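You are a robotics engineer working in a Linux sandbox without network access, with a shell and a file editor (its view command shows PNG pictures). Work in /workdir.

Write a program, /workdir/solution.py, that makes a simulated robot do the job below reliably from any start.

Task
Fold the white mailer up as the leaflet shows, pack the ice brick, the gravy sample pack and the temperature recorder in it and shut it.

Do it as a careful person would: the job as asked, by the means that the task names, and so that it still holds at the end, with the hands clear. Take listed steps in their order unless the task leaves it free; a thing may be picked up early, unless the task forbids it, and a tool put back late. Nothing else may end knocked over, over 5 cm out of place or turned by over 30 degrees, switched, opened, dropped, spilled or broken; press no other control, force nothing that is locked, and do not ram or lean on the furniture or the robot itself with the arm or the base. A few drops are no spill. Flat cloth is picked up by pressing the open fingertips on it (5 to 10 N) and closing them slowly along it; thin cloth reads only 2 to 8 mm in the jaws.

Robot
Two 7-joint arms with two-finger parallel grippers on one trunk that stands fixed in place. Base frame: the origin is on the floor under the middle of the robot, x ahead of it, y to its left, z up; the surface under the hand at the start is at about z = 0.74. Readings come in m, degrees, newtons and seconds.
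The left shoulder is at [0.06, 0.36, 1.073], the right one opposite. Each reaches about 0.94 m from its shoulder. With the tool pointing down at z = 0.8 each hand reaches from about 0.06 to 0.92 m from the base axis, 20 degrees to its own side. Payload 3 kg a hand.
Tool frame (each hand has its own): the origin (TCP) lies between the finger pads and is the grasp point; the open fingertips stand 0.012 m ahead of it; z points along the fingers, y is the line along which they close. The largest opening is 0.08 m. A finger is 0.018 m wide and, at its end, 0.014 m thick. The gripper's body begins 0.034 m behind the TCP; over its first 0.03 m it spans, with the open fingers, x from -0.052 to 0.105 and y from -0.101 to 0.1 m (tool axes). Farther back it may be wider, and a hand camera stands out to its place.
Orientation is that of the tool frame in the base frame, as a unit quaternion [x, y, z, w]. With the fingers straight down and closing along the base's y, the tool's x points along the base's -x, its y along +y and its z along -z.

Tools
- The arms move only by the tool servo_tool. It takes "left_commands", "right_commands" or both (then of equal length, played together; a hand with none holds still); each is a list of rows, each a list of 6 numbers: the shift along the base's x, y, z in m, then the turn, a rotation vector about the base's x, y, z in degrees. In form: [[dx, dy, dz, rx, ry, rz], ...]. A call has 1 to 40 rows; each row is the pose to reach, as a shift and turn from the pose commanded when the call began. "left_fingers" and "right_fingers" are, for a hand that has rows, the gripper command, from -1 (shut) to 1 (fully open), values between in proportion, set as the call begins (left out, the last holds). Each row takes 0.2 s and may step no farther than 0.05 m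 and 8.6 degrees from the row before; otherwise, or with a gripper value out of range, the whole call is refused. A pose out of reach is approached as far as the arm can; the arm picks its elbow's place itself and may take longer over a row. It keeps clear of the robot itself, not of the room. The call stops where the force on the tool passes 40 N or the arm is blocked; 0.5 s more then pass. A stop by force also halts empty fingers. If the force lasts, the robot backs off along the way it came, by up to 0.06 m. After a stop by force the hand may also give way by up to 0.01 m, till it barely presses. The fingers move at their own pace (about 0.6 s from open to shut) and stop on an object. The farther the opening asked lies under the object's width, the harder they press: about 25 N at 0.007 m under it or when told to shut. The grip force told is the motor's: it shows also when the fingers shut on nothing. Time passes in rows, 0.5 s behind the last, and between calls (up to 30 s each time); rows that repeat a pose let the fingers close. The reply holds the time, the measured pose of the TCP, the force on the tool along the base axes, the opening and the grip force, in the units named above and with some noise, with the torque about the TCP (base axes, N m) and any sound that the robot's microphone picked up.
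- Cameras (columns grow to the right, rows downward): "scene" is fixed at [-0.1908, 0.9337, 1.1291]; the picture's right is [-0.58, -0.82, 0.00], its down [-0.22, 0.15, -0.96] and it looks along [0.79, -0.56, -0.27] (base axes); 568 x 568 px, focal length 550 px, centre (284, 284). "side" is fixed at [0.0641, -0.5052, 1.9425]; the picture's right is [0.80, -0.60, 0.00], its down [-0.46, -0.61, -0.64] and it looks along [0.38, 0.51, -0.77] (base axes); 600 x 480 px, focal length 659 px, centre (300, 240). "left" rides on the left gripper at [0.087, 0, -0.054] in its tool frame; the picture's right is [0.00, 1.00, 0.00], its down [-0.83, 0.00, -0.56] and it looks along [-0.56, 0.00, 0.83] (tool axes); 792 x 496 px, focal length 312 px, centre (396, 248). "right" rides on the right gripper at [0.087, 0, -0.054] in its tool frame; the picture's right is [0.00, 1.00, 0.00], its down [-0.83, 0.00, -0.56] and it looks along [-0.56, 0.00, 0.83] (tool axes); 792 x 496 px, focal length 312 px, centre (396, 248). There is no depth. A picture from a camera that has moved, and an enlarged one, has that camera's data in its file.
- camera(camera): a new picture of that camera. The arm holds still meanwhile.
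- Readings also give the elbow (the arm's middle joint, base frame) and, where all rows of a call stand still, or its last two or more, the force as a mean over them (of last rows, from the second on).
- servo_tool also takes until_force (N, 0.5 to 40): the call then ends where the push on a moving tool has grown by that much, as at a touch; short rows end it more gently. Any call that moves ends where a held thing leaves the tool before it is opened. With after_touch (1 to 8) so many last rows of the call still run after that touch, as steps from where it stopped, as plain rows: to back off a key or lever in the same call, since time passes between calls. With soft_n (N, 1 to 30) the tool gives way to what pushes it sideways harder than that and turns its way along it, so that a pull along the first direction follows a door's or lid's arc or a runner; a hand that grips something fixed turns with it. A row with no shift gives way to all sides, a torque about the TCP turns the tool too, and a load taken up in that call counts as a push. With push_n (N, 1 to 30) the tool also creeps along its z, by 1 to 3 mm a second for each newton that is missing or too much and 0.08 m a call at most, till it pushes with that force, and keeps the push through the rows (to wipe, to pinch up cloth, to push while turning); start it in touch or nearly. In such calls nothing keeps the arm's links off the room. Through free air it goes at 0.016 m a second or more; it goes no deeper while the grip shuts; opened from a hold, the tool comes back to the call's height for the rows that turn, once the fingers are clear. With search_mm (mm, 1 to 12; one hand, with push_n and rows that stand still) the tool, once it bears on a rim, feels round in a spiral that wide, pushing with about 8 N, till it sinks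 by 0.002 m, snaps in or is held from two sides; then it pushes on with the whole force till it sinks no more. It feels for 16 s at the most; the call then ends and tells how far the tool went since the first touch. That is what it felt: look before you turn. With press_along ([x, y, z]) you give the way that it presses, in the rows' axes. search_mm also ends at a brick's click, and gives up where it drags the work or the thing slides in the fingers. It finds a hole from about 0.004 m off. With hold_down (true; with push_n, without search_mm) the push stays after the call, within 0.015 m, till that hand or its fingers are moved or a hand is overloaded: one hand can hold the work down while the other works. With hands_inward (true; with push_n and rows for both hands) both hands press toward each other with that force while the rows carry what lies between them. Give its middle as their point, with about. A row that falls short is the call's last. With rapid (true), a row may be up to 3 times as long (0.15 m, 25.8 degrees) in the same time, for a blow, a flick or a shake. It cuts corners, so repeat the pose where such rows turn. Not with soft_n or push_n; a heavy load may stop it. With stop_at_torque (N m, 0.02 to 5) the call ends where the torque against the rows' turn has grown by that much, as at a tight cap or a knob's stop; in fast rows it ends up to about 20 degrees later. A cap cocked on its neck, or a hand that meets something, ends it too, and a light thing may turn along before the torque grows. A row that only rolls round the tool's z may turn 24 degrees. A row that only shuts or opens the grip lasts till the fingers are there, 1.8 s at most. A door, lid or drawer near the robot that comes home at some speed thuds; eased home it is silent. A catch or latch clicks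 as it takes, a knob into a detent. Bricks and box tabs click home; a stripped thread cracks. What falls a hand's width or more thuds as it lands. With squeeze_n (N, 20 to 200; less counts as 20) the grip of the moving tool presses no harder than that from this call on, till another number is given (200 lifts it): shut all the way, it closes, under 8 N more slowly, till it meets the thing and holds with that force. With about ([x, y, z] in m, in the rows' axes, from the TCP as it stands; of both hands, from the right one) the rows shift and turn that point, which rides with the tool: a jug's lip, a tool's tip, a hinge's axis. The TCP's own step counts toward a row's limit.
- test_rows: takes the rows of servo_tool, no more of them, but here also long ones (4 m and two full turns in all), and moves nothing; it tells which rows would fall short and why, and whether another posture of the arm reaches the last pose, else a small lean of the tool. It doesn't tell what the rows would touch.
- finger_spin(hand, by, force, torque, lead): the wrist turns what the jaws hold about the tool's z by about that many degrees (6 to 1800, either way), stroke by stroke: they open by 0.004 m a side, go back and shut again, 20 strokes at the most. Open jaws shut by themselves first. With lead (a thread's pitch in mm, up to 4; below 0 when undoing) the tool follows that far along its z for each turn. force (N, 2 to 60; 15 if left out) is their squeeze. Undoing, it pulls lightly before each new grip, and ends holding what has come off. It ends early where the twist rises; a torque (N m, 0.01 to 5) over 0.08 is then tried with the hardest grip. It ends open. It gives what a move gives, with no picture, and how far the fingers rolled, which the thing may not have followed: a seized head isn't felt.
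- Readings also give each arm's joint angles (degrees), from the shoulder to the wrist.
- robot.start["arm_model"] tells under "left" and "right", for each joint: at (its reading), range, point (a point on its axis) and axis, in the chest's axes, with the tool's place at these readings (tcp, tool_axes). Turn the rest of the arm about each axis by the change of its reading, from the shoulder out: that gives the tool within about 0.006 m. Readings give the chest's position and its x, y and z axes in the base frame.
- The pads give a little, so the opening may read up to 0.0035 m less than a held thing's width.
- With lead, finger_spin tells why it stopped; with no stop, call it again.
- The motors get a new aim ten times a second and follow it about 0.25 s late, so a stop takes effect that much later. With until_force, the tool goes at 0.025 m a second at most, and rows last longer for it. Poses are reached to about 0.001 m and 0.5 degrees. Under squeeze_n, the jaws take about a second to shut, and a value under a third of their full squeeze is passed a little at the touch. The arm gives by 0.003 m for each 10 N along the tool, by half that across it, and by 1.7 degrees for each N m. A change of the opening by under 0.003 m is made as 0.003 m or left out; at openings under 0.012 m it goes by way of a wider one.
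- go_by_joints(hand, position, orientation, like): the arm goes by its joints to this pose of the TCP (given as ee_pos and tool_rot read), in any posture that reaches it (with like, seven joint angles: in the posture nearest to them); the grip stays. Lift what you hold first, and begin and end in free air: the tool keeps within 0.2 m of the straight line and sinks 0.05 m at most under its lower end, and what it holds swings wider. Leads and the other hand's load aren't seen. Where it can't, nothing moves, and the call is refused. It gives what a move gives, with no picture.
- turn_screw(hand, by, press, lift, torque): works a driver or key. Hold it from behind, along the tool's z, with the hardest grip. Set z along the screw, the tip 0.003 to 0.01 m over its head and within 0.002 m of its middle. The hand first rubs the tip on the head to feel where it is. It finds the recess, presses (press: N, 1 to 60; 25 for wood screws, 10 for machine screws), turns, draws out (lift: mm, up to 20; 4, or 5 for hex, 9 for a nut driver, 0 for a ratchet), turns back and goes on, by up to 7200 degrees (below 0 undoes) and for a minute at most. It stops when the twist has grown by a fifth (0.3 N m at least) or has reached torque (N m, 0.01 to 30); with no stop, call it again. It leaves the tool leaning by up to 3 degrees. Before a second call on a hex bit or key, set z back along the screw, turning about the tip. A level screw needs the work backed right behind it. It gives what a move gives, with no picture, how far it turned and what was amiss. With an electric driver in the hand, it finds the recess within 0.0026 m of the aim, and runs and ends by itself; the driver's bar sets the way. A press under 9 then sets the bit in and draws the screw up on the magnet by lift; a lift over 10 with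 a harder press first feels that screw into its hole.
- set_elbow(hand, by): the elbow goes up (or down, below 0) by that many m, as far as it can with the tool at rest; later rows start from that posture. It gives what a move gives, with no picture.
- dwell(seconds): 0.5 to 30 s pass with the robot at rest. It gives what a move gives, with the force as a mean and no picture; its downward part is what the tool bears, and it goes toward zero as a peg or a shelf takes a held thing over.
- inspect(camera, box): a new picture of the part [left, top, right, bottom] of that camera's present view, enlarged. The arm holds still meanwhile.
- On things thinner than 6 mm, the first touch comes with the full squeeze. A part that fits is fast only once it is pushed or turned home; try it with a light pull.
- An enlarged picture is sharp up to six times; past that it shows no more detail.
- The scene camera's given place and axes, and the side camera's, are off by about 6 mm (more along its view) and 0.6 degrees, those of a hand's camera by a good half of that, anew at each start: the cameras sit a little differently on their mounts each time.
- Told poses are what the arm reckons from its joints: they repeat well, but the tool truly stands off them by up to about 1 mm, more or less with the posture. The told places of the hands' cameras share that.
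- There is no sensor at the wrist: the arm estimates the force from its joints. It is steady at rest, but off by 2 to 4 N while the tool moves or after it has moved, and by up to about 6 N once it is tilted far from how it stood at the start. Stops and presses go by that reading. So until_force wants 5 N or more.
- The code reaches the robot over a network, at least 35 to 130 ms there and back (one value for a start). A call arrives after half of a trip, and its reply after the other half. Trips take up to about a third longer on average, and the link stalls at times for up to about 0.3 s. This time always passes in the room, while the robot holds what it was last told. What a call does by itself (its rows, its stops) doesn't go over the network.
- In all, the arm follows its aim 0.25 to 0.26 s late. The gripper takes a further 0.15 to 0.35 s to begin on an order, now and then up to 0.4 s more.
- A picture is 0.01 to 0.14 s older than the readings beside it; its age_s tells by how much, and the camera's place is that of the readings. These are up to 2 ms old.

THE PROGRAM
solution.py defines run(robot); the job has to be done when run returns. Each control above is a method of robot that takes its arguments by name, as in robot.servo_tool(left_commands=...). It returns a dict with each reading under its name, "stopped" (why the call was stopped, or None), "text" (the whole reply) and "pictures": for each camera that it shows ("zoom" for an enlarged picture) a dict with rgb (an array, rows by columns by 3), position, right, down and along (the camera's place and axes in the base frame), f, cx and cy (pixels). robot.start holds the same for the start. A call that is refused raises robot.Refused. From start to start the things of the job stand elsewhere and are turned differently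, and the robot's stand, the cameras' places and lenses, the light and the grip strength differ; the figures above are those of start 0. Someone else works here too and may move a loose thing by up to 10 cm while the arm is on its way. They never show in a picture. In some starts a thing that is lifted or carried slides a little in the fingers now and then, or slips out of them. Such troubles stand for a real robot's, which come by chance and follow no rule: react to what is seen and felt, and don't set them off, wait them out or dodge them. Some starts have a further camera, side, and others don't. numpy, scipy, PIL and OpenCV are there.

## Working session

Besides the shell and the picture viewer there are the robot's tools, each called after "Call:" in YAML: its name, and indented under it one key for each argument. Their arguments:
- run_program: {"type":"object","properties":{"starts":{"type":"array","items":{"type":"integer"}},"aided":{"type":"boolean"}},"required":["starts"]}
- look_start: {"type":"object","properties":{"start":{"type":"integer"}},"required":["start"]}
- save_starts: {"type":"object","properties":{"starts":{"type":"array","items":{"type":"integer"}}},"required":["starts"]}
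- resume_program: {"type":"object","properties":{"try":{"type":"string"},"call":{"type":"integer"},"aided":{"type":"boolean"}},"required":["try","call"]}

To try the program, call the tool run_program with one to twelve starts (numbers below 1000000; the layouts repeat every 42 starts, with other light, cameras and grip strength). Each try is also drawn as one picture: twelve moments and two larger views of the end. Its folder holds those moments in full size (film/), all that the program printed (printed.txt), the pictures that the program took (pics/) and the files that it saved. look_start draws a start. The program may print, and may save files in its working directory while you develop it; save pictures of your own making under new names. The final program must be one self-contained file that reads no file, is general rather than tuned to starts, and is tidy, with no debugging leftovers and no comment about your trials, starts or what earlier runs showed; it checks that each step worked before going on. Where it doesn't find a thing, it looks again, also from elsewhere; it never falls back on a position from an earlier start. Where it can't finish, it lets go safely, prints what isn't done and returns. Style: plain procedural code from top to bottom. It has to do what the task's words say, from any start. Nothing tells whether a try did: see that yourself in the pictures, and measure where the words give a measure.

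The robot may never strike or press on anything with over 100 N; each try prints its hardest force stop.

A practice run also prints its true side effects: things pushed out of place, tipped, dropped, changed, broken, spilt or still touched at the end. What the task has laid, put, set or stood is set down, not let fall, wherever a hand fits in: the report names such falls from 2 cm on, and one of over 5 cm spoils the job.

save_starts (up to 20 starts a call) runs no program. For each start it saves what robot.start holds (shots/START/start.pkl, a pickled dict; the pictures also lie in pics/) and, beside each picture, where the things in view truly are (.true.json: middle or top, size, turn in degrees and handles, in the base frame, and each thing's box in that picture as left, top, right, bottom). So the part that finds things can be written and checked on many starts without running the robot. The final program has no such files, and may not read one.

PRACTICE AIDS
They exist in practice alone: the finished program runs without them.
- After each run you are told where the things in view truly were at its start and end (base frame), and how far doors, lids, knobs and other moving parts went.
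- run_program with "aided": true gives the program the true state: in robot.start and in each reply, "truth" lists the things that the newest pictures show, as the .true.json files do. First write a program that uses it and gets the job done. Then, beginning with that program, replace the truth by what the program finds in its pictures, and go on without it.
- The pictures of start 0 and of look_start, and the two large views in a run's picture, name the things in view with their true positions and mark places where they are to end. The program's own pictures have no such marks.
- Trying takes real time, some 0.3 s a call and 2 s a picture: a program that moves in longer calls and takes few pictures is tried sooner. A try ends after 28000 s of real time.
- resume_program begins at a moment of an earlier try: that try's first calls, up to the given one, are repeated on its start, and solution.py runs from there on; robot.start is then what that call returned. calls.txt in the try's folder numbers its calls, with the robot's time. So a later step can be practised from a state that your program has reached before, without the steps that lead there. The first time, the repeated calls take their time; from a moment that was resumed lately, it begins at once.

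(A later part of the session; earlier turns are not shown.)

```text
truly, parts that move: white mailer back wall turns from 90 (shut) to 0 (open) degrees: -0 at the start, -0 to 155 on the way, 91 at the end; white mailer lid turns from 90 (shut) to 0 (open) degrees: -0 at the start, -0.8 to 91.3 on the way, 91.3 at the end; white mailer left back ear turns from 90 (shut) to 0 (open) degrees: 0 at the start, -54.8 to 138.2 on the way, 89.5 at the end; white mailer right back ear turns from 90 (shut) to 0 (open) degrees: 0 at the start, -54.8 to 133.4 on the way, 89.5 at the end; white mailer left lid wing turns from 90 (shut) to 0 (open) degrees: 0 at the start, 0 to 158.4 on the way, 94.5 at the end; white mailer right lid wing turns from 90 (shut) to 0 (open) degrees: 0 at the start, -1.5 to 157 on the way, 93.6 at the end; white mailer left outer wall turns from 90 (shut) to 0 (open) degrees: -0 at the start, -0.7 to 90.4 on the way, 89.6 at the end; white mailer tuck flap turns from 90 (shut) to 0 (open) degrees: -0 at the start, -0 to 111.3 on the way, 88.3 at the end
The mailer is folded, packed and shut.

start 74: the program ran to its end; ended at 1283 s after 504 calls; force stops 0; side effects: none; picture: runs/097_start74/film.png
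truly, at the start (base frame, m): white mailer middle [0.421, 0.066, 0.741], turned -86.0 degrees; ice brick middle [0.334, -0.261, 0.748], turned -159.0 degrees; white mailer inside top [0.425, 0.067, 0.743], turned -86.0 degrees; gravy sample pack middle [0.54, -0.317, 0.748], turned -41.0 degrees; temperature recorder middle [0.573, -0.131, 0.748], turned 43.0 degrees; white mailer left back ear middle [0.505, 0.194, 0.741], turned to 0.0 degrees (shut 90.0, open 0.0); white mailer back wall middle [0.514, 0.073, 0.741], turned to -0.0 degrees (shut 90.0, open 0.0); white mailer left lid wing middle [0.599, 0.191, 0.741], turned to 0.0 degrees (shut 90.0, open 0.0); white mailer lid middle [0.606, 0.079, 0.741], turned to -0.0 degrees (shut 90.0, open 0.0); white mailer left outer wall middle [0.412, 0.199, 0.741], turned to -0.0 degrees (shut 90.0, open 0.0); white mailer left wall top middle [0.41, 0.237, 0.741], turned to 0.0 degrees (shut 90.0, open 0.0); white mailer tuck flap middle [0.694, 0.084, 0.741], turned to -0.0 degrees (shut 90.0, open 0.0); white mailer left inner wall middle [0.407, 0.274, 0.741], turned to 0.0 degrees (shut 90.0, open 0.0); white mailer right back ear middle [0.521, -0.049, 0.741], turned to 0.0 degrees (shut 90.0, open 0.0); white mailer right lid wing middle [0.613, -0.034, 0.741], turned to 0.0 degrees (shut 90.0, open 0.0); white mailer left front ear middle [0.321, 0.182, 0.741], turned to -0.0 degrees (shut 90.0, open 0.0)
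truly, at the end (base frame, m): white mailer middle [0.469, 0.081, 0.741], turned -90.0 degrees; ice brick middle [0.472, 0.108, 0.751], turned 180.0 degrees; white mailer inside top [0.473, 0.081, 0.743], turned -90.0 degrees; gravy sample pack middle [0.473, 0.054, 0.751], turned 0.0 degrees; temperature recorder middle [0.473, 0.082, 0.768], turned -1.0 degrees; white mailer left wall top middle [0.47, 0.176, 0.811], turned to 88.6 degrees (shut 90.0, open 0.0); white mailer left outer wall middle [0.47, 0.179, 0.776], turned to 89.6 degrees (shut 90.0, open 0.0); white mailer left lid wing middle [0.471, 0.168, 0.782], turned to 89.2 degrees (shut 90.0, open 0.0); white mailer left inner wall middle [0.47, 0.172, 0.777], turned to 90.8 degrees (shut 90.0, open 0.0); white mailer left front ear middle [0.437, 0.176, 0.775], turned to 89.5 degrees (shut 90.0, open 0.0); white mailer left back ear middle [0.502, 0.176, 0.774], turned to 89.5 degrees (shut 90.0, open 0.0); leaflet middle [0.796, 0.467, 0.873], turned -83.0 degrees; white mailer lid middle [0.47, 0.081, 0.808], turned to 91.4 degrees (shut 90.0, open 0.0); white mailer back wall middle [0.528, 0.081, 0.776], turned to 91.0 degrees (shut 90.0, open 0.0); white mailer front wall middle [0.41, 0.081, 0.776], turned to 89.4 degrees (shut 90.0, open 0.0); white mailer tuck flap middle [0.413, 0.081, 0.775], turned to 88.3 degrees (shut 90.0, open 0.0)
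truly, parts that move: white mailer left back ear turns from 90 (shut) to 0 (open) degrees: 0 at the start, -63.4 to 139.5 on the way, 89.5 at the end; white mailer back wall turns from 90 (shut) to 0 (open) degrees: -0 at the start, -0 to 157.8 on the way, 91 at the end; white mailer left lid wing turns from 90 (shut) to 0 (open) degrees: 0 at the start, 0 to 156.5 on the way, 89.2 at the end; white mailer lid turns from 90 (shut) to 0 (open) degrees: -0 at the start, -0.9 to 91.4 on the way, 91.4 at the end; white mailer left outer wall turns from 90 (shut) to 0 (open) degrees: -0 at the start, -0.5 to 90.4 on the way, 89.6 at the end; white mailer left wall top turns from 90 (shut) to 0 (open) degrees: 0 at the start, -0.6 to 99.7 on the way, 88.6 at the end; white mailer tuck flap turns from 90 (shut) to 0 (open) degrees: -0 at the start, -0.7 to 112.4 on the way, 88.3 at the end; white mailer left inner wall turns from 90 (shut) to 0 (open) degrees: 0 at the start, 0 to 109 on the way, 90.8 at the end
Setback: the right hand cannot get there
The mailer is folded, packed and shut.

start 77: the program ran to its end; ended at 1292 s after 525 calls; force stops 1, the hardest at 40 N; side effects: none; picture: runs/097_start77/film.png
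truly, at the start (base frame, m): white mailer middle [0.555, 0.257, 0.741], turned -121.0 degrees; ice brick middle [0.413, -0.253, 0.748], turned -57.0 degrees; white mailer inside top [0.559, 0.255, 0.743], turned -121.0 degrees; gravy sample pack middle [0.442, -0.025, 0.748], turned -170.0 degrees; temperature recorder middle [0.552, -0.071, 0.748], turned 96.0 degrees; white mailer front wall middle [0.475, 0.304, 0.741], turned to 0.0 degrees (shut 90.0, open 0.0); white mailer right front ear middle [0.414, 0.199, 0.741], turned to -0.0 degrees (shut 90.0, open 0.0); white mailer left front ear middle [0.538, 0.408, 0.741], turned to -0.0 degrees (shut 90.0, open 0.0); white mailer right outer wall middle [0.487, 0.142, 0.741], turned to -0.0 degrees (shut 90.0, open 0.0); white mailer left outer wall middle [0.623, 0.371, 0.741], turned to -0.0 degrees (shut 90.0, open 0.0); white mailer right wall top middle [0.468, 0.11, 0.741], turned to 0.0 degrees (shut 90.0, open 0.0); white mailer back wall middle [0.636, 0.209, 0.741], turned to -0.0 degrees (shut 90.0, open 0.0); white mailer left wall top middle [0.642, 0.404, 0.741], turned to 0.0 degrees (shut 90.0, open 0.0); white mailer right inner wall middle [0.449, 0.078, 0.741], turned to 0.0 degrees (shut 90.0, open 0.0); white mailer right back ear middle [0.573, 0.105, 0.741], turned to 0.0 degrees (shut 90.0, open 0.0); white mailer left back ear middle [0.696, 0.314, 0.741], turned to 0.0 degrees (shut 90.0, open 0.0)
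truly, at the end (base frame, m): white mailer middle [0.479, 0.083, 0.741], turned -92.0 degrees; ice brick middle [0.482, 0.109, 0.751], turned 0.0 degrees; white mailer inside top [0.483, 0.083, 0.743], turned -92.0 degrees; gravy sample pack middle [0.483, 0.055, 0.751], turned 178.0 degrees; temperature recorder middle [0.484, 0.083, 0.768], turned -2.0 degrees; white mailer left wall top middle [0.482, 0.179, 0.811], turned to 87.9 degrees (shut 90.0, open 0.0); white mailer left outer wall middle [0.483, 0.182, 0.776], turned to 89.6 degrees (shut 90.0, open 0.0); white mailer left front ear middle [0.45, 0.18, 0.775], turned to 89.5 degrees (shut 90.0, open 0.0); white mailer left lid wing middle [0.483, 0.169, 0.783], turned to 92.9 degrees (shut 90.0, open 0.0); white mailer left inner wall middle [0.482, 0.175, 0.777], turned to 91.5 degrees (shut 90.0, open 0.0); white mailer left back ear middle [0.514, 0.177, 0.774], turned to 89.5 degrees (shut 90.0, open 0.0); white mailer lid middle [0.479, 0.083, 0.808], turned to 91.3 degrees (shut 90.0, open 0.0); leaflet middle [0.802, 0.58, 0.873], turned -83.0 degrees; white mailer front wall middle [0.42, 0.086, 0.776], turned to 89.4 degrees (shut 90.0, open 0.0); white mailer tuck flap middle [0.423, 0.086, 0.775], turned to 88.3 degrees (shut 90.0, open 0.0); white mailer back wall middle [0.537, 0.081, 0.776], turned to 91.0 degrees (shut 90.0, open 0.0)
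truly, parts that move: white mailer front wall turns from 90 (shut) to 0 (open) degrees: 0 at the start, 0 to 108 on the way, 89.4 at the end; white mailer right front ear turns from 90 (shut) to 0 (open) degrees: -0 at the start, -0 to 144.4 on the way, 89.5 at the end; white mailer left front ear turns from 90 (shut) to 0 (open) degrees: -0 at the start, -0 to 144.9 on the way, 89.5 at the end; white mailer right outer wall turns from 90 (shut) to 0 (open) degrees: -0 at the start, -3.6 to 90.4 on the way, 89.6 at the end; white mailer left outer wall turns from 90 (shut) to 0 (open) degrees: -0 at the start, -0.8 to 90.4 on the way, 89.6 at the end; white mailer right wall top turns from 90 (shut) to 0 (open) degrees: 0 at the start, 0 to 99.3 on the way, 86.1 at the end; white mailer back wall turns from 90 (shut) to 0 (open) degrees: -0 at the start, -0 to 153.6 on the way, 91 at the end; white mailer left wall top turns from 90 (shut) to 0 (open) degrees: 0 at the start, -0.4 to 99.7 on the way, 87.9 at the end
Setback: stopped in row 4 (right hand): the force on the tool passed its limit at 40 N (the readings are from after the stop); the commanded pose is now the measured one
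The mailer is folded, packed and shut.

start 108: the program ran to its end; ended at 1330 s after 535 calls; force stops 0; side effects: none; picture: runs/097_start108/film.png
truly, at the start (base frame, m): white mailer middle [0.543, 0.3, 0.741], turned -120.0 degrees; ice brick middle [0.456, -0.079, 0.748], turned -102.0 degrees; white mailer inside top [0.547, 0.298, 0.743], turned -120.0 degrees; gravy sample pack middle [0.592, -0.045, 0.748], turned 60.0 degrees; temperature recorder middle [0.735, -0.112, 0.748], turned -5.0 degrees; white mailer left front ear middle [0.525, 0.451, 0.741], turned to -0.0 degrees (shut 90.0, open 0.0); white mailer left outer wall middle [0.61, 0.415, 0.741], turned to -0.0 degrees (shut 90.0, open 0.0); white mailer left wall top middle [0.63, 0.448, 0.741], turned to 0.0 degrees (shut 90.0, open 0.0); white mailer front wall middle [0.463, 0.347, 0.741], turned to 0.0 degrees (shut 90.0, open 0.0); white mailer left inner wall middle [0.648, 0.48, 0.741], turned to 0.0 degrees (shut 90.0, open 0.0); white mailer left back ear middle [0.684, 0.358, 0.741], turned to 0.0 degrees (shut 90.0, open 0.0); white mailer back wall middle [0.624, 0.253, 0.741], turned to -0.0 degrees (shut 90.0, open 0.0); white mailer right front ear middle [0.402, 0.242, 0.741], turned to -0.0 degrees (shut 90.0, open 0.0); white mailer right outer wall middle [0.476, 0.185, 0.741], turned to -0.0 degrees (shut 90.0, open 0.0); white mailer left lid wing middle [0.76, 0.304, 0.741], turned to 0.0 degrees (shut 90.0, open 0.0); white mailer lid middle [0.703, 0.206, 0.741], turned to -0.0 degrees (shut 90.0, open 0.0)
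truly, at the end (base frame, m): white mailer middle [0.551, 0.084, 0.741], turned -90.0 degrees; ice brick middle [0.553, 0.114, 0.751], turned -179.0 degrees; white mailer inside top [0.555, 0.084, 0.743], turned -90.0 degrees; gravy sample pack middle [0.554, 0.057, 0.751], turned 0.0 degrees; temperature recorder middle [0.554, 0.085, 0.768], turned 0.0 degrees; white mailer left wall top middle [0.551, 0.179, 0.811], turned to 89.1 degrees (shut 90.0, open 0.0); white mailer left front ear middle [0.518, 0.179, 0.775], turned to 89.5 degrees (shut 90.0, open 0.0); white mailer left outer wall middle [0.551, 0.182, 0.776], turned to 89.6 degrees (shut 90.0, open 0.0); white mailer left lid wing middle [0.552, 0.17, 0.782], turned to 92.6 degrees (shut 90.0, open 0.0); white mailer left inner wall middle [0.551, 0.175, 0.777], turned to 90.3 degrees (shut 90.0, open 0.0); white mailer left back ear middle [0.583, 0.179, 0.774], turned to 89.5 degrees (shut 90.0, open 0.0); white mailer lid middle [0.551, 0.084, 0.808], turned to 91.4 degrees (shut 90.0, open 0.0); white mailer front wall middle [0.491, 0.084, 0.776], turned to 89.4 degrees (shut 90.0, open 0.0); white mailer tuck flap middle [0.494, 0.084, 0.775], turned to 88.2 degrees (shut 90.0, open 0.0); white mailer back wall middle [0.609, 0.084, 0.776], turned to 90.9 degrees (shut 90.0, open 0.0)
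truly, parts that move: white mailer left front ear turns from 90 (shut) to 0 (open) degrees: -0 at the start, -0 to 146.4 on the way, 89.5 at the end; white mailer left outer wall turns from 90 (shut) to 0 (open) degrees: -0 at the start, -0.6 to 90.4 on the way, 89.6 at the end; white mailer left wall top turns from 90 (shut) to 0 (open) degrees: 0 at the start, -0.6 to 99.7 on the way, 89.1 at the end; white mailer front wall turns from 90 (shut) to 0 (open) degrees: 0 at the start, 0 to 108.2 on the way, 89.4 at the end; white mailer left inner wall turns from 90 (shut) to 0 (open) degrees: 0 at the start, 0 to 108.2 on the way, 90.3 at the end; white mailer left back ear turns from 90 (shut) to 0 (open) degrees: 0 at the start, -64.1 to 139.3 on the way, 89.5 at the end; white mailer back wall turns from 90 (shut) to 0 (open) degrees: -0 at the start, -0 to 158.2 on the way, 90.9 at the end; white mailer right front ear turns from 90 (shut) to 0 (open) degrees: -0 at the start, -0 to 146.6 on the way, 89.5 at the end
Setback: the right hand cannot get there
The mailer is folded, packed and shut.

start 88: the program ran to its end; ended at 1170 s after 461 calls; force stops 0; side effects: none; picture: runs/097_start88/film.png
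truly, at the start (base frame, m): white mailer middle [0.382, 0.284, 0.741], turned -72.0 degrees; ice brick middle [0.665, -0.132, 0.748], turned 112.0 degrees; white mailer inside top [0.386, 0.285, 0.743], turned -72.0 degrees; gravy sample pack middle [0.471, -0.058, 0.748], turned 14.0 degrees; temperature recorder middle [0.328, -0.091, 0.748], turned 66.0 degrees; white mailer left lid wing middle [0.523, 0.449, 0.741], turned to 0.0 degrees (shut 90.0, open 0.0); white mailer lid middle [0.558, 0.342, 0.741], turned to -0.0 degrees (shut 90.0, open 0.0); white mailer left back ear middle [0.431, 0.428, 0.741], turned to 0.0 degrees (shut 90.0, open 0.0); white mailer back wall middle [0.471, 0.313, 0.741], turned to -0.0 degrees (shut 90.0, open 0.0); white mailer tuck flap middle [0.642, 0.369, 0.741], turned to -0.0 degrees (shut 90.0, open 0.0); white mailer left outer wall middle [0.34, 0.41, 0.741], turned to -0.0 degrees (shut 90.0, open 0.0); white mailer left wall top middle [0.328, 0.446, 0.741], turned to 0.0 degrees (shut 90.0, open 0.0); white mailer right lid wing middle [0.593, 0.235, 0.741], turned to 0.0 degrees (shut 90.0, open 0.0); leaflet middle [0.801, 0.575, 0.873], turned -87.0 degrees; white mailer left inner wall middle [0.317, 0.482, 0.741], turned to 0.0 degrees (shut 90.0, open 0.0); white mailer right back ear middle [0.507, 0.197, 0.741], turned to 0.0 degrees (shut 90.0, open 0.0)
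truly, at the end (base frame, m): white mailer middle [0.492, 0.084, 0.741], turned -92.0 degrees; ice brick middle [0.496, 0.114, 0.751], turned 0.0 degrees; white mailer inside top [0.496, 0.084, 0.743], turned -92.0 degrees; gravy sample pack middle [0.495, 0.056, 0.751], turned -2.0 degrees; temperature recorder middle [0.496, 0.085, 0.768], turned -2.0 degrees; white mailer left wall top middle [0.495, 0.179, 0.811], turned to 87.7 degrees (shut 90.0, open 0.0); white mailer left outer wall middle [0.495, 0.182, 0.776], turned to 89.6 degrees (shut 90.0, open 0.0); white mailer left front ear middle [0.462, 0.18, 0.775], turned to 89.5 degrees (shut 90.0, open 0.0); white mailer left lid wing middle [0.496, 0.17, 0.782], turned to 92.0 degrees (shut 90.0, open 0.0); white mailer left inner wall middle [0.495, 0.175, 0.777], turned to 91.7 degrees (shut 90.0, open 0.0); white mailer left back ear middle [0.527, 0.178, 0.774], turned to 89.5 degrees (shut 90.0, open 0.0); white mailer lid middle [0.493, 0.084, 0.808], turned to 91.3 degrees (shut 90.0, open 0.0); leaflet middle [0.801, 0.575, 0.873], turned -87.0 degrees; white mailer front wall middle [0.433, 0.086, 0.776], turned to 89.3 degrees (shut 90.0, open 0.0); white mailer tuck flap middle [0.436, 0.085, 0.775], turned to 88.4 degrees (shut 90.0, open 0.0); white mailer back wall middle [0.551, 0.082, 0.776], turned to 91.0 degrees (shut 90.0, open 0.0)
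truly, parts that move: white mailer left lid wing turns from 90 (shut) to 0 (open) degrees: 0 at the start, 0 to 155 on the way, 92 at the end; white mailer lid turns from 90 (shut) to 0 (open) degrees: -0 at the start, -1.1 to 91.3 on the way, 91.3 at the end; white mailer left back ear turns from 90 (shut) to 0 (open) degrees: 0 at the start, -55 to 138.5 on the way, 89.5 at the end; white mailer back wall turns from 90 (shut) to 0 (open) degrees: -0 at the start, -0 to 155.1 on the way, 91 at the end; white mailer tuck flap turns from 90 (shut) to 0 (open) degrees: -0 at the start, -0 to 111.9 on the way, 88.4 at the end; white mailer left outer wall turns from 90 (shut) to 0 (open) degrees: -0 at the start, -0.7 to 90.4 on the way, 89.6 at the end; white mailer left wall top turns from 90 (shut) to 0 (open) degrees: 0 at the start, -0.5 to 99.5 on the way, 87.7 at the end; white mailer right lid wing turns from 90 (shut) to 0 (open) degrees: 0 at the start, -5 to 158.6 on the way, 94.3 at the end
The mailer is folded, packed and shut.

start 91: the program ran to its end; ended at 1163 s after 469 calls; force stops 0; side effects: none; picture: runs/097_start91/film.png
truly, at the start (base frame, m): white mailer middle [0.543, 0.179, 0.741], turned 172.0 degrees; ice brick middle [0.464, -0.238, 0.748], turned -20.0 degrees; white mailer inside top [0.543, 0.175, 0.743], turned 172.0 degrees; gravy sample pack middle [0.641, -0.199, 0.748], turned 37.0 degrees; temperature recorder middle [0.754, -0.03, 0.748], turned -61.0 degrees; white mailer tuck flap middle [0.507, -0.092, 0.741], turned to -0.0 degrees (shut 90.0, open 0.0); white mailer front wall middle [0.555, 0.271, 0.741], turned to 0.0 degrees (shut 90.0, open 0.0); white mailer left lid wing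 middle [0.63, -0.02, 0.741], turned to 0.0 degrees (shut 90.0, open 0.0); white mailer left front ear middle [0.676, 0.254, 0.741], turned to -0.0 degrees (shut 90.0, open 0.0); white mailer left outer wall middle [0.675, 0.161, 0.741], turned to -0.0 degrees (shut 90.0, open 0.0); white mailer left wall top middle [0.712, 0.156, 0.741], turned to 0.0 degrees (shut 90.0, open 0.0); white mailer lid middle [0.519, -0.005, 0.741], turned to -0.0 degrees (shut 90.0, open 0.0); white mailer right front ear middle [0.435, 0.286, 0.741], turned to -0.0 degrees (shut 90.0, open 0.0); white mailer back wall middle [0.531, 0.086, 0.741], turned to -0.0 degrees (shut 90.0, open 0.0); white mailer left inner wall middle [0.749, 0.152, 0.741], turned to 0.0 degrees (shut 90.0, open 0.0); white mailer left back ear middle [0.651, 0.072, 0.741], turned to 0.0 degrees (shut 90.0, open 0.0)
truly, at the end (base frame, m): white mailer middle [0.533, 0.084, 0.741], turned -91.0 degrees; ice brick middle [0.536, 0.112, 0.751], turned 1.0 degrees; white mailer inside top [0.537, 0.084, 0.743], turned -91.0 degrees; gravy sample pack middle [0.534, 0.058, 0.751], turned -1.0 degrees; temperature recorder middle [0.537, 0.086, 0.768], turned 179.0 degrees; white mailer left wall top middle [0.535, 0.18, 0.811], turned to 86.6 degrees (shut 90.0, open 0.0); white mailer left front ear middle [0.502, 0.18, 0.775], turned to 89.5 degrees (shut 90.0, open 0.0); white mailer left outer wall middle [0.535, 0.183, 0.776], turned to 89.6 degrees (shut 90.0, open 0.0); white mailer left inner wall middle [0.535, 0.176, 0.777], turned to 92.8 degrees (shut 90.0, open 0.0); white mailer left lid wing middle [0.536, 0.17, 0.783], turned to 93.0 degrees (shut 90.0, open 0.0); white mailer left back ear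 middle [0.567, 0.179, 0.774], turned to 89.5 degrees (shut 90.0, open 0.0); white mailer lid middle [0.534, 0.084, 0.808], turned to 91.5 degrees (shut 90.0, open 0.0); white mailer front wall middle [0.474, 0.085, 0.776], turned to 89.3 degrees (shut 90.0, open 0.0); white mailer tuck flap middle [0.477, 0.085, 0.775], turned to 88.1 degrees (shut 90.0, open 0.0); white mailer back wall middle [0.592, 0.083, 0.776], turned to 90.8 degrees (shut 90.0, open 0.0); leaflet middle [0.841, 0.57, 0.873], turned -86.0 degrees
truly, parts that move: white mailer tuck flap turns from 90 (shut) to 0 (open) degrees: -0 at the start, -0 to 110.7 on the way, 88.1 at the end; white mailer front wall turns from 90 (shut) to 0 (open) degrees: 0 at the start, 0 to 109.9 on the way, 89.3 at the end; white mailer left lid wing turns from 90 (shut) to 0 (open) degrees: 0 at the start, 0 to 157.2 on the way, 93 at the end; white mailer left front ear turns from 90 (shut) to 0 (open) degrees: -0 at the start, -0 to 143.5 on the way, 89.5 at the end; white mailer left outer wall turns from 90 (shut) to 0 (open) degrees: -0 at the start, -0.8 to 90.4 on the way, 89.6 at the end; white mailer left wall top turns from 90 (shut) to 0 (open) degrees: 0 at the start, -0.5 to 99.6 on the way, 86.6 at the end; white mailer lid turns from 90 (shut) to 0 (open) degrees: -0 at the start, -0.8 to 91.5 on the way, 91.5 at the end; white mailer right front ear turns from 90 (shut) to 0 (open) degrees: -0 at the start, -0 to 146.9 on the way, 89.5 at the end
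The mailer is folded, packed and shut.

start 98: the program ran to its end; ended at 1202 s after 471 calls; force stops 0; side effects: none; picture: runs/097_start98/film.png
truly, at the start (base frame, m): white mailer middle [0.574, 0.244, 0.741], turned 19.0 degrees; ice brick middle [0.367, -0.026, 0.748], turned -167.0 degrees; white mailer inside top [0.573, 0.248, 0.743], turned 19.0 degrees; gravy sample pack middle [0.491, 0.004, 0.748], turned 164.0 degrees; temperature recorder middle [0.655, 0.025, 0.748], turned 20.0 degrees; white mailer back wall middle [0.544, 0.333, 0.741], turned to -0.0 degrees (shut 90.0, open 0.0); white mailer left back ear middle [0.43, 0.293, 0.741], turned to 0.0 degrees (shut 90.0, open 0.0); white mailer left outer wall middle [0.448, 0.202, 0.741], turned to -0.0 degrees (shut 90.0, open 0.0); white mailer lid middle [0.515, 0.42, 0.741], turned to -0.0 degrees (shut 90.0, open 0.0); white mailer left lid wing middle [0.408, 0.384, 0.741], turned to 0.0 degrees (shut 90.0, open 0.0); white mailer left wall top middle [0.412, 0.19, 0.741], turned to 0.0 degrees (shut 90.0, open 0.0); white mailer left inner wall middle [0.377, 0.178, 0.741], turned to 0.0 degrees (shut 90.0, open 0.0); white mailer right back ear middle [0.659, 0.37, 0.741], turned to 0.0 degrees (shut 90.0, open 0.0); white mailer front wall middle [0.604, 0.156, 0.741], turned to 0.0 degrees (shut 90.0, open 0.0); white mailer left front ear middle [0.488, 0.118, 0.741], turned to -0.0 degrees (shut 90.0, open 0.0); white mailer right lid wing middle [0.621, 0.456, 0.741], turned to 0.0 degrees (shut 90.0, open 0.0)
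truly, at the end (base frame, m): white mailer middle [0.551, 0.083, 0.741], turned -90.0 degrees; ice brick middle [0.552, 0.112, 0.751], turned -179.0 degrees; white mailer inside top [0.555, 0.084, 0.743], turned -90.0 degrees; gravy sample pack middle [0.554, 0.056, 0.751], turned -180.0 degrees; temperature recorder middle [0.555, 0.085, 0.768], turned 0.0 degrees; white mailer left wall top middle [0.55, 0.179, 0.811], turned to 88.8 degrees (shut 90.0, open 0.0); white mailer left front ear middle [0.517, 0.178, 0.775], turned to 89.5 degrees (shut 90.0, open 0.0); white mailer left outer wall middle [0.55, 0.182, 0.776], turned to 89.6 degrees (shut 90.0, open 0.0); white mailer left lid wing middle [0.551, 0.171, 0.782], turned to 89.2 degrees (shut 90.0, open 0.0); white mailer left inner wall middle [0.55, 0.175, 0.777], turned to 90.6 degrees (shut 90.0, open 0.0); white mailer left back ear middle [0.582, 0.179, 0.774], turned to 89.5 degrees (shut 90.0, open 0.0); white mailer lid middle [0.551, 0.083, 0.808], turned to 91.4 degrees (shut 90.0, open 0.0); white mailer front wall middle [0.491, 0.083, 0.776], turned to 89.4 degrees (shut 90.0, open 0.0); white mailer tuck flap middle [0.494, 0.083, 0.775], turned to 88.2 degrees (shut 90.0, open 0.0); white mailer back wall middle [0.609, 0.084, 0.776], turned to 90.9 degrees (shut 90.0, open 0.0)
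truly, parts that move: white mailer back wall turns from 90 (shut) to 0 (open) degrees: -0 at the start, -0.1 to 155.7 on the way, 90.9 at the end; white mailer left back ear turns from 90 (shut) to 0 (open) degrees: 0 at the start, -57.2 to 137.8 on the way, 89.5 at the end; white mailer left outer wall turns from 90 (shut) to 0 (open) degrees: -0 at the start, -0.7 to 90.4 on the way, 89.6 at the end; white mailer lid turns from 90 (shut) to 0 (open) degrees: -0 at the start, -1.2 to 91.4 on the way, 91.4 at the end; white mailer left lid wing turns from 90 (shut) to 0 (open) degrees: 0 at the start, 0 to 156.3 on the way, 89.2 at the end; white mailer left wall top turns from 90 (shut) to 0 (open) degrees: 0 at the start, -0.5 to 99.6 on the way, 88.8 at the end; white mailer left inner wall turns from 90 (shut) to 0 (open) degrees: 0 at the start, 0 to 107.5 on the way, 90.6 at the end; white mailer right back ear turns from 90 (shut) to 0 (open) degrees: 0 at the start, -57.2 to 137.5 on the way, 89.5 at the end
Setback: the fingers met something over the gravy sample pack
The mailer is folded, packed and shut.

start 82: the program ran to its end; ended at 1189 s after 465 calls; force stops 0; side effects: none; picture: runs/097_start82/film.png
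truly, at the start (base frame, m): white mailer middle [0.672, 0.083, 0.741], turned 29.0 degrees; ice brick middle [0.585, -0.21, 0.748], turned 116.0 degrees; white mailer inside top [0.67, 0.086, 0.743], turned 29.0 degrees; gravy sample pack middle [0.728, -0.198, 0.748], turned -45.0 degrees; temperature recorder middle [0.484, -0.155, 0.748], turned 81.0 degrees; white mailer lid middle [0.582, 0.245, 0.741], turned to -0.0 degrees (shut 90.0, open 0.0); white mailer tuck flap middle [0.539, 0.322, 0.741], turned to -0.0 degrees (shut 90.0, open 0.0); white mailer back wall middle [0.627, 0.165, 0.741], turned to -0.0 degrees (shut 90.0, open 0.0); white mailer right lid wing middle [0.681, 0.3, 0.741], turned to 0.0 degrees (shut 90.0, open 0.0); white mailer left lid wing middle [0.484, 0.19, 0.741], turned to 0.0 degrees (shut 90.0, open 0.0); white mailer right back ear middle [0.734, 0.222, 0.741], turned to 0.0 degrees (shut 90.0, open 0.0); white mailer left front ear middle [0.611, -0.057, 0.741], turned to -0.0 degrees (shut 90.0, open 0.0); white mailer left back ear middle [0.521, 0.105, 0.741], turned to 0.0 degrees (shut 90.0, open 0.0); white mailer left inner wall middle [0.49, -0.018, 0.741], turned to 0.0 degrees (shut 90.0, open 0.0); white mailer left wall top middle [0.523, 0.0, 0.741], turned to 0.0 degrees (shut 90.0, open 0.0); white mailer right outer wall middle [0.789, 0.148, 0.741], turned to -0.0 degrees (shut 90.0, open 0.0)
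truly, at the end (base frame, m): white mailer middle [0.544, 0.083, 0.741], turned -91.0 degrees; ice brick middle [0.547, 0.112, 0.751], turned 0.0 degrees; white mailer inside top [0.548, 0.083, 0.743], turned -91.0 degrees; gravy sample pack middle [0.545, 0.057, 0.751], turned -2.0 degrees; temperature recorder middle [0.547, 0.084, 0.768], turned -2.0 degrees; white mailer left wall top middle [0.545, 0.178, 0.811], turned to 88.0 degrees (shut 90.0, open 0.0); white mailer left front ear middle [0.513, 0.179, 0.775], turned to 89.5 degrees (shut 90.0, open 0.0); white mailer left outer wall middle [0.546, 0.181, 0.776], turned to 89.6 degrees (shut 90.0, open 0.0); white mailer left lid wing middle [0.547, 0.169, 0.782], turned to 92.2 degrees (shut 90.0, open 0.0); white mailer left inner wall middle [0.545, 0.174, 0.777], turned to 91.4 degrees (shut 90.0, open 0.0); white mailer left back ear middle [0.578, 0.177, 0.774], turned to 89.5 degrees (shut 90.0, open 0.0); white mailer lid middle [0.544, 0.083, 0.808], turned to 91.5 degrees (shut 90.0, open 0.0); white mailer front wall middle [0.484, 0.084, 0.776], turned to 89.4 degrees (shut 90.0, open 0.0); white mailer tuck flap middle [0.487, 0.084, 0.775], turned to 88.2 degrees (shut 90.0, open 0.0); white mailer back wall middle [0.602, 0.082, 0.776], turned to 90.9 degrees (shut 90.0, open 0.0)
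truly, parts that move: white mailer lid turns from 90 (shut) to 0 (open) degrees: -0 at the start, -0.8 to 91.5 on the way, 91.5 at the end; white mailer tuck flap turns from 90 (shut) to 0 (open) degrees: -0 at the start, -0 to 112 on the way, 88.2 at the end; white mailer back wall turns from 90 (shut) to 0 (open) degrees: -0 at the start, -0 to 155.3 on the way, 90.9 at the end; white mailer right lid wing turns from 90 (shut) to 0 (open) degrees: 0 at the start, -5.4 to 157.5 on the way, 94 at the end; white mailer left lid wing turns from 90 (shut) to 0 (open) degrees: 0 at the start, 0 to 155.2 on the way, 92.2 at the end; white mailer right back ear turns from 90 (shut) to 0 (open) degrees: 0 at the start, -55.8 to 130.4 on the way, 89.5 at the end; white mailer left front ear turns from 90 (shut) to 0 (open) degrees: -0 at the start, -0 to 143.6 on the way, 89.5 at the end; white mailer left back ear turns from 90 (shut) to 0 (open) degrees: 0 at the start, -55.8 to 139.1 on the way, 89.5 at the end
The mailer is folded, packed and shut.

start 79: the program ran to its end; ended at 188 s after 77 calls; force stops 0; side effects: none; picture: runs/097_start79/film.png
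truly, at the start (base frame, m): white mailer middle [0.542, -0.035, 0.741], turned 5.0 degrees; ice brick middle [0.421, -0.3, 0.748], turned -110.0 degrees; white mailer inside top [0.542, -0.031, 0.743], turned 5.0 degrees; gravy sample pack middle [0.565, -0.318, 0.748], turned 141.0 degrees; temperature recorder middle [0.668, -0.231, 0.748], turned 173.0 degrees; white mailer back wall middle [0.534, 0.058, 0.741], turned to -0.0 degrees (shut 90.0, open 0.0); white mailer right back ear middle [0.655, 0.067, 0.741], turned to 0.0 degrees (shut 90.0, open 0.0); white mailer right outer wall middle [0.675, -0.024, 0.741], turned to -0.0 degrees (shut 90.0, open 0.0); white mailer lid middle [0.526, 0.149, 0.741], turned to -0.0 degrees (shut 90.0, open 0.0); white mailer left back ear middle [0.413, 0.046, 0.741], turned to 0.0 degrees (shut 90.0, open 0.0); white mailer right lid wing middle [0.638, 0.16, 0.741], turned to 0.0 degrees (shut 90.0, open 0.0); white mailer front wall middle [0.55, -0.128, 0.741], turned to 0.0 degrees (shut 90.0, open 0.0); white mailer right wall top middle [0.712, -0.02, 0.741], turned to 0.0 degrees (shut 90.0, open 0.0); white mailer left outer wall middle [0.41, -0.047, 0.741], turned to -0.0 degrees (shut 90.0, open 0.0); white mailer right front ear middle [0.671, -0.116, 0.741], turned to -0.0 degrees (shut 90.0, open 0.0); white mailer left lid wing middle [0.413, 0.14, 0.741], turned to 0.0 degrees (shut 90.0, open 0.0)
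truly, at the end (base frame, m): white mailer middle [0.542, -0.035, 0.741], turned 5.0 degrees; ice brick middle [0.421, -0.3, 0.748], turned -110.0 degrees; white mailer inside top [0.542, -0.031, 0.743], turned 5.0 degrees; gravy sample pack middle [0.565, -0.318, 0.748], turned 141.0 degrees; temperature recorder middle [0.668, -0.231, 0.748], turned 173.0 degrees; white mailer tuck flap middle [0.518, 0.237, 0.741], turned to -0.0 degrees (shut 90.0, open 0.0); white mailer lid middle [0.526, 0.149, 0.741], turned to -0.0 degrees (shut 90.0, open 0.0); white mailer left front ear middle [0.43, -0.138, 0.741], turned to -0.0 degrees (shut 90.0, open 0.0); white mailer left lid wing middle [0.413, 0.14, 0.741], turned to 0.0 degrees (shut 90.0, open 0.0); white mailer front wall middle [0.55, -0.128, 0.741], turned to 0.0 degrees (shut 90.0, open 0.0); white mailer right lid wing middle [0.638, 0.16, 0.741], turned to 0.0 degrees (shut 90.0, open 0.0)
truly, parts that move: white mailer back wall turns from 90 (shut) to 0 (open) degrees: -0 at the start, -0 to -0 on the way, -0 at the end; white mailer right back ear turns from 90 (shut) to 0 (open) degrees: 0 at the start, 0 to 0 on the way, 0 at the end; white mailer right outer wall turns from 90 (shut) to 0 (open) degrees: -0 at the start, -0 to -0 on the way, -0 at the end; white mailer lid turns from 90 (shut) to 0 (open) degrees: -0 at the start, -0 to -0 on the way, -0 at the end; white mailer left back ear turns from 90 (shut) to 0 (open) degrees: 0 at the start, 0 to 0 on the way, 0 at the end; white mailer right lid wing turns from 90 (shut) to 0 (open) degrees: 0 at the start, 0 to 0 on the way, 0 at the end; white mailer front wall turns from 90 (shut) to 0 (open) degrees: 0 at the start, 0 to 0 on the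 way, 0 at the end; white mailer right wall top turns from 90 (shut) to 0 (open) degrees: 0 at the start, 0 to 0 on the way, 0 at the end
Setback: the mailer is not to be found
Setback: the mailer is not to be found
Setback: the mailer is not to be found
Setback: the mailer is not to be found
Setback: the mailer is not to be found
Stopped: five attempts failed. Not done: finding the things, making room, the front wall, the back crease, the back wall, the right ears, the left ears, the left outer wall, the right outer wall, the right inner wall, the left inner wall, standing the tray for packing, packing the ice brick, packing the gravy sample pack, packing the temperature recorder, settling the contents, the tuck flap, the right wing, the left wing, shutting the lid.

start 96: the program ran to its end; ended at 1229 s after 475 calls; force stops 1, the hardest at 40 N; side effects: none; picture: runs/097_start96/film.png
truly, at the start (base frame, m): white mailer middle [0.607, 0.291, 0.741], turned -19.0 degrees; ice brick middle [0.527, -0.122, 0.748], turned 42.0 degrees; white mailer inside top [0.609, 0.295, 0.743], turned -19.0 degrees; gravy sample pack middle [0.632, 0.064, 0.748], turned 117.0 degrees; temperature recorder middle [0.743, 0.052, 0.748], turned 27.0 degrees; white mailer left outer wall middle [0.481, 0.333, 0.741], turned to -0.0 degrees (shut 90.0, open 0.0); white mailer left wall top middle [0.445, 0.345, 0.741], turned to -0.0 degrees (shut 90.0, open 0.0); white mailer left inner wall middle [0.41, 0.357, 0.741], turned to -0.0 degrees (shut 90.0, open 0.0); white mailer left back ear middle [0.522, 0.417, 0.741], turned to 0.0 degrees (shut 90.0, open 0.0); white mailer left front ear middle [0.463, 0.242, 0.741], turned to -0.0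 degrees (shut 90.0, open 0.0); white mailer back wall middle [0.637, 0.38, 0.741], turned to -0.0 degrees (shut 90.0, open 0.0); white mailer left lid wing middle [0.56, 0.503, 0.741], turned to 0.0 degrees (shut 90.0, open 0.0); white mailer front wall middle [0.578, 0.203, 0.741], turned to 0.0 degrees (shut 90.0, open 0.0); white mailer lid middle [0.666, 0.467, 0.741], turned to -0.0 degrees (shut 90.0, open 0.0); white mailer right back ear middle [0.752, 0.34, 0.741], turned to 0.0 degrees (shut 90.0, open 0.0); white mailer right outer wall middle [0.734, 0.249, 0.741], turned to -0.0 degrees (shut 90.0, open 0.0)
truly, at the end (base frame, m): white mailer middle [0.539, 0.083, 0.741], turned -90.0 degrees; ice brick middle [0.542, 0.114, 0.751], turned 2.0 degrees; white mailer inside top [0.543, 0.083, 0.743], turned -90.0 degrees; gravy sample pack middle [0.544, 0.058, 0.751], turned 0.0 degrees; temperature recorder middle [0.543, 0.085, 0.768], turned 0.0 degrees; white mailer left wall top middle [0.539, 0.179, 0.811], turned to 88.2 degrees (shut 90.0, open 0.0); white mailer left front ear middle [0.506, 0.178, 0.775], turned to 89.5 degrees (shut 90.0, open 0.0); white mailer left outer wall middle [0.539, 0.182, 0.776], turned to 89.6 degrees (shut 90.0, open 0.0); white mailer left lid wing middle [0.54, 0.169, 0.783], turned to 92.8 degrees (shut 90.0, open 0.0); white mailer left inner wall middle [0.539, 0.175, 0.777], turned to 91.2 degrees (shut 90.0, open 0.0); white mailer left back ear middle [0.571, 0.179, 0.774], turned to 89.5 degrees (shut 90.0, open 0.0); white mailer lid middle [0.54, 0.083, 0.808], turned to 91.3 degrees (shut 90.0, open 0.0); white mailer front wall middle [0.48, 0.083, 0.776], turned to 89.3 degrees (shut 90.0, open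 0.0); white mailer tuck flap middle [0.483, 0.083, 0.775], turned to 88.3 degrees (shut 90.0, open 0.0); white mailer back wall middle [0.598, 0.084, 0.776], turned to 91.0 degrees (shut 90.0, open 0.0)
truly, parts that move: white mailer left outer wall turns from 90 (shut) to 0 (open) degrees: -0 at the start, -0.5 to 90.4 on the way, 89.6 at the end; white mailer left wall top turns from 90 (shut) to 0 (open) degrees: -0 at the start, -0.4 to 99.7 on the way, 88.2 at the end; white mailer left inner wall turns from 90 (shut) to 0 (open) degrees: -0 at the start, -0 to 106.6 on the way, 91.2 at the end; white mailer left back ear turns from 90 (shut) to 0 (open) degrees: 0 at the start, -55.5 to 134.1 on the way, 89.5 at the end; white mailer left front ear turns from 90 (shut) to 0 (open) degrees: -0 at the start, -0 to 143.2 on the way, 89.5 at the end; white mailer back wall turns from 90 (shut) to 0 (open) degrees: -0 at the start, -0 to 155.2 on the way, 91 at the end; white mailer left lid wing turns from 90 (shut) to 0 (open) degrees: 0 at the start, 0 to 156.5 on the way, 92.8 at the end; white mailer front wall turns from 90 (shut) to 0 (open) degrees: 0 at the start, 0 to 107.2 on the way, 89.3 at the end
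Setback: stopped in row 2 (left hand): the force on the tool passed its limit at 40 N (the readings are from after the stop); the commanded pose is now the measured one
The mailer is folded, packed and shut.
```

```bash
cd /workdir; ls runs/097_start79/pics | head -12; python3 - <<'EOF'
from PIL import Image
import glob
f=sorted(glob.glob('/workdir/runs/097_start79/pics/*right.png'))[:5]
print(f)
ims=[Image.open(x).convert('RGB').resize((594,372)) for x in f[-4:]]
o=Image.new('RGB',(1188,744))
for i,m in enumerate(ims): o.paste(m,(594*(i%2),372*(i//2)))
o.save('/tmp/v79.png')
EOF
sed -n 444,660p dev/sol.py
```

```text
000_left.json
000_left.png
000_right.json
000_right.png
000_scene.json
000_scene.png
000_side.json
000_side.png
002_right.json
002_right.png
005_right.json
005_right.png
['/workdir/runs/097_start79/pics/000_right.png', '/workdir/runs/097_start79/pics/002_right.png', '/workdir/runs/097_start79/pics/005_right.png', '/workdir/runs/097_start79/pics/008_right.png', '/workdir/runs/097_start79/pics/011_right.png']


# ---------------------------------------------------------------- pictures

def camera_frame(view):
    """The place and the axes of a picture's camera, corrected by how it was found to sit on its mount."""
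    mount = S.mount[view.hand]
    return view.position + mount[:3] @ view.axes, Rotation.from_rotvec(mount[3:], degrees=True).as_matrix() @ view.axes


def project(view, points):
    eye, axes = camera_frame(view)
    local = (points - eye) @ axes.T
    return view.centre + view.focal * local[..., :2] / np.maximum(local[..., 2:], 1.0)


def rays(view, pixels):
    return np.c_[(pixels - view.centre) / view.focal, np.ones(len(pixels))] @ camera_frame(view)[1]


def on_level(view, pixels, height):
    """Where the rays through these pixels meet the level at a height over the table."""
    eye, directions = camera_frame(view)[0], rays(view, pixels)
    return eye[:2] + directions[:, :2] * (TABLE + height - eye[2]) / np.minimum(directions[:, 2:], -1e-3)


def sample(image, pixels, outside=np.nan):
    return map_coordinates(image, [pixels[..., 1], pixels[..., 0]], order=1, cval=outside)


def table_grid(xs, ys):
    return np.stack(np.meshgrid(xs, ys, [TABLE], indexing='ij'), -1)[:, :, 0]


def robot_mask(view):
    """The part of a picture that the camera's own fingers and the other arm may hide."""
    eye, axes = camera_frame(view)
    mask = np.zeros(view.rgb.shape[:2], np.uint8)
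    for hand in HANDS:
        q, half = measured(hand), opening(hand) / 2
        balls = [(0, k * (half + y), z, r) for k in (-1, 1) for y, z, r in ((7, 4, 14), (10, -9, 14), (16, -22, 16), (22, -34, 18))]
        if hand != view.hand:
            balls += [(0, y, z, 34) for y in range(-80, 81, 32) for z in (-56, -85)] + [(87, 0, -54, 24), (-42, 0, -62, 24)]
            balls += [(0, 0, z, 65) for z in (-140, -190, -240)]
        centres = q[:3] + rotation(q).apply(np.array(balls, float)[:, :3])
        radii = [ball[3] for ball in balls]
        if hand != view.hand:
            centres = np.r_[centres, np.linspace(centres[-1], 1000 * np.array(S.reply[f'{hand}_elbow']), 8)]
            radii += [80] * 8
        for centre, radius in zip(centres, radii):
            depth = (centre - eye) @ axes[2]
            if depth > radius:
                size = view.focal * radius * np.sqrt(np.linalg.norm(centre - eye) / depth) / depth
                cv2.circle(mask, tuple(int(v) for v in project(view, centre)), int(size), 1, -1)
    return mask > 0


def take_picture(hand):
    """A picture of a hand's camera, with `white`: how much bluer than the brown table each pixel is."""
    picture = S.robot.camera(camera=hand)['pictures'][hand]
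    view = SimpleNamespace(hand=hand, rgb=picture['rgb'].astype(np.float32), position=1000 * np.array(picture['position']),
                           axes=np.array([picture['right'], picture['down'], picture['along']], float),
                           focal=picture['f'], centre=V(picture['cx'], picture['cy']) - 0.5)
    view.hidden = robot_mask(view)
    if hand not in S.brown:
        pixels = project(view, table_grid(range(410, 880, 8), range(-270, 600, 8))).reshape(-1, 2)
        colours = np.stack([sample(np.where(view.hidden, np.nan, view.rgb[..., c]), pixels) for c in range(3)], 1)
        colours = colours[~np.isnan(colours[:, 0])]
        blueness = colours[:, 2] / (colours[:, 0] + 1)
        S.brown[hand] = np.median(colours[np.abs(blueness - np.percentile(blueness, 20)) < 0.05], 0)
    red, _, blue = S.brown[hand]
    view.white = cv2.GaussianBlur(view.rgb[..., 2] - view.rgb[..., 0] * blue / red, (0, 0), 0.7) / red
    view.white[view.hidden] = np.nan
    return view


# ---------------------------------------------------------------- finding the mailer

def edge_pixels(view, place, folds):
    """Where the rim of the faces that are turned to the camera lies in a picture, and the way out of each face."""
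    eye = camera_frame(view)[0]
    points, axes = rim_points(place, folds)
    facing = np.sign(((eye - points) * axes[:, :, 2]).sum(1))[:, None]
    points = points + HALF_CARD * facing * axes[:, :, 2]
    pixels = project(view, points)
    along = project(view, points + np.einsum('nij,nj->ni', axes[:, :, :2], RIM.along)) - pixels
    normals = along[:, ::-1] * [-1, 1] * facing / (np.linalg.norm(along, axis=1, keepdims=True) + 1e-9)
    return points, np.einsum('nij,nj->ni', axes[:, :, :2], RIM.outward), pixels, normals


def first_hits(view, pixels, place, folds):
    """The panel that each pixel shows (-1 for none) and how deep it lies."""
    axes, origins = panel_frames(place, folds)
    eye = np.einsum('pij,pi->pj', axes, camera_frame(view)[0] - origins)[:, None]
    directions = rays(view, pixels) @ axes
    depths = (HALF_CARD * np.sign(eye[..., 2]) - eye[..., 2]) / (directions[..., 2] + 1e-12)
    hit = panel_at(eye[..., :2] + depths[..., None] * directions[..., :2]) == np.arange(len(axes))[:, None]
    depths = np.where(hit & (depths > 0), depths, np.inf)
    return np.where(np.isfinite(depths.min(0)), depths.argmin(0), -1), depths.min(0)


def visible_edges(view, place, folds):
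    """The rim points at which white card should border on the table or on its own dark cut edge."""
    points, outward, pixels, normals = edge_pixels(view, place, folds)
    inside, depth_inside = first_hits(view, pixels - 1.5 * normals, place, folds)
    beyond, depth_beyond = first_hits(view, pixels + 3 * normals, place, folds)
    sight = camera_frame(view)[0] - points
    cut_width = 2 * HALF_CARD * view.focal * (sight * outward).sum(1) / (sight ** 2).sum(1)
    dark_cut = RIM.cut & (cut_width > 1.2) & (depth_beyond > depth_inside + 6)
    chosen = np.flatnonzero((inside == RIM.panel) & ((beyond < 0) | dark_cut))
    return chosen, pixels[chosen], normals[chosen]


def edge_strengths(view, place, folds):
    """For each rim point that should show as an edge, how clearly it does, from 0 to 1."""
    _, pixels, normals = visible_edges(view, place, folds)
    inside, near, far = (sample(view.white, pixels + d * normals) for d in (-2, 1.2, 2.5))
    contrast = inside - np.minimum(near, far)
    return np.clip(contrast[~np.isnan(contrast)] / 0.12, 0, 1)


def search_places(view, place, folds, reach, swing, step):
    """Yields distinct places within that reach and swing of the given one, first where the outline fits best."""
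    points, outward, *_ = edge_pixels(view, place, folds)
    chosen = np.flatnonzero(first_hits(view, project(view, points + (step + 2) * outward), place, folds)[0] < 0)
    chosen = chosen[::len(chosen) // 120 + 1]
    pairs = np.array([points[chosen] + k * 0.8 * step * outward[chosen] for k in (-1, 1)]) - V(*place[:2], 0)
    shifts = table_grid(*[np.arange(-reach, reach + 1, step)] * 2).reshape(-1, 3) + V(*place[:2], -TABLE)
    white = np.clip(view.white, 0, 0.25)
    places, scores = [], []
    for turn in np.arange(-swing, swing + 0.1, step / 3):
        spun = np.concatenate([turned(pairs[..., :2], turn), pairs[..., 2:]], -1)
        inside, beyond = sample(white, project(view, spun[:, None] + shifts[:, None]))
        places.append(shifts + V(0, 0, place[2] + turn))
        scores.append(np.nansum(inside - beyond, 1))
    places, scores = np.concatenate(places), np.concatenate(scores)
    while True:
        best = places[scores.argmax()]
        yield best
        scores[(np.abs(places - best) < (20, 20, 10)).all(1)] = -np.inf


def likely_places(view, reach, swing):
    yield S.place
    for place in islice(search_places(view, S.place, S.folds, reach, swing, 13), 5):
        yield next(search_places(view, place, S.folds, 16, 5, 4))


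def search_fold(view, place, folds, name):
    """The angle of one crease that fits a picture best; where it does not show, the expected one."""
    low, high = PANELS[name][3]
    angles = np.r_[folds[name], np.arange(low, high + 0.1, 1 if name in ('back', 'lid') else 2.5)]
    scores = [(edge_strengths(view, place, {**folds, name: a}) - 0.45).sum() for a in angles]
    return angles[np.argmax(scores - np.minimum(0.12 * np.abs(angles - folds[name]), 2.5))]


def match_edges(view, place, folds, reach):
    """Pairs rim points with the nearest fall from white to dark in a picture."""
    chosen, pixels, normals = visible_edges(view, place, folds)
    steps = np.arange(-reach - 1, reach + 1.1, 0.5)
    profiles = sample(view.white, pixels[:, None] + steps[:, None] * normals[:, None])
    falls, steps = profiles[:, :-2] - profiles[:, 2:], steps[1:-1]
    peaks = 1 + np.argmax(np.nan_to_num(falls * np.exp(-0.5 * (steps / reach) ** 2))[:, 1:-1], 1)
    before, at, after = (falls[np.arange(len(peaks)), peaks + i] for i in (-1, 0, 1))
    good = (at > 0.025) & (at >= before) & (at > after) & ~np.isnan(profiles.sum(1))
    shifts = steps[peaks][good] + 0.25 * (before - after)[good] / (before - 2 * at + after)[good]
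    return chosen[good], pixels[good] + shifts[:, None] * normals[good], normals[good]


def edge_errors(view, place, folds, matches):
    chosen, found, normals = matches
    return ((edge_pixels(view, place, folds)[2][chosen] - found) * normals).sum(1)


def refine(view, place, folds, names):
    """Fits the mailer's place and the angles of the named creases to the edges in a picture."""
    start = values = V(*place, *(folds[name] for name in names))

    def state(x):
        return x[:3], {**folds, **dict(zip(names, x[3:]))}

    for reach in (7, 4, 2.5):
        matches = match_edges(view, *state(values), reach)
        values = least_squares(lambda x: np.r_[edge_errors(view, *state(x), matches), (x - start) / 6], values,
                               loss='cauchy', f_scale=reach / 4, max_nfev=8).x
    return state(values)


def agreement(view, place, folds):
    strengths = edge_strengths(view, place, folds)
    return strengths.sum() / max(len(strengths), 60)


def fit_mailer(view, reach=130, swing=35):
    """Finds the mailer in a picture, near where it was or else farther off. Returns whether it was found."""
    names = [name for name in PANELS if name in S.unsure - S.bound or (name == 'lid' and S.bound)]
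    bumped = [name for name in ('left wing', 'right wing') if S.bound and name not in S.bound and name not in names]
    best = SimpleNamespace(score=0.0, place=np.inf)
    for place in likely_places(view, reach, swing):
        place, folds = refine(view, place, S.folds, [])
        for _ in range(2):
            for name in names:
                folds[name] = search_fold(view, place, folds, name)
            place, folds = refine(view, place, folds, names + bumped)
        score, found_twice = agreement(view, place, folds), np.abs(place - best.place).max() < 5
        if score > best.score:
            best = SimpleNamespace(score=score, place=place, folds=folds)
        if best.score > (0.58 if found_twice else 0.85):
            break
    if best.score > 0.58:
        S.place, S.folds, S.unsure = best.place, best.folds, set()
    return best.score > 0.58


def above(hand):
    """A lookout over the mailer, on the hand's own side of it."""
    turn = np.clip(S.place[2], -65, 0) if hand == RIGHT else 0
```

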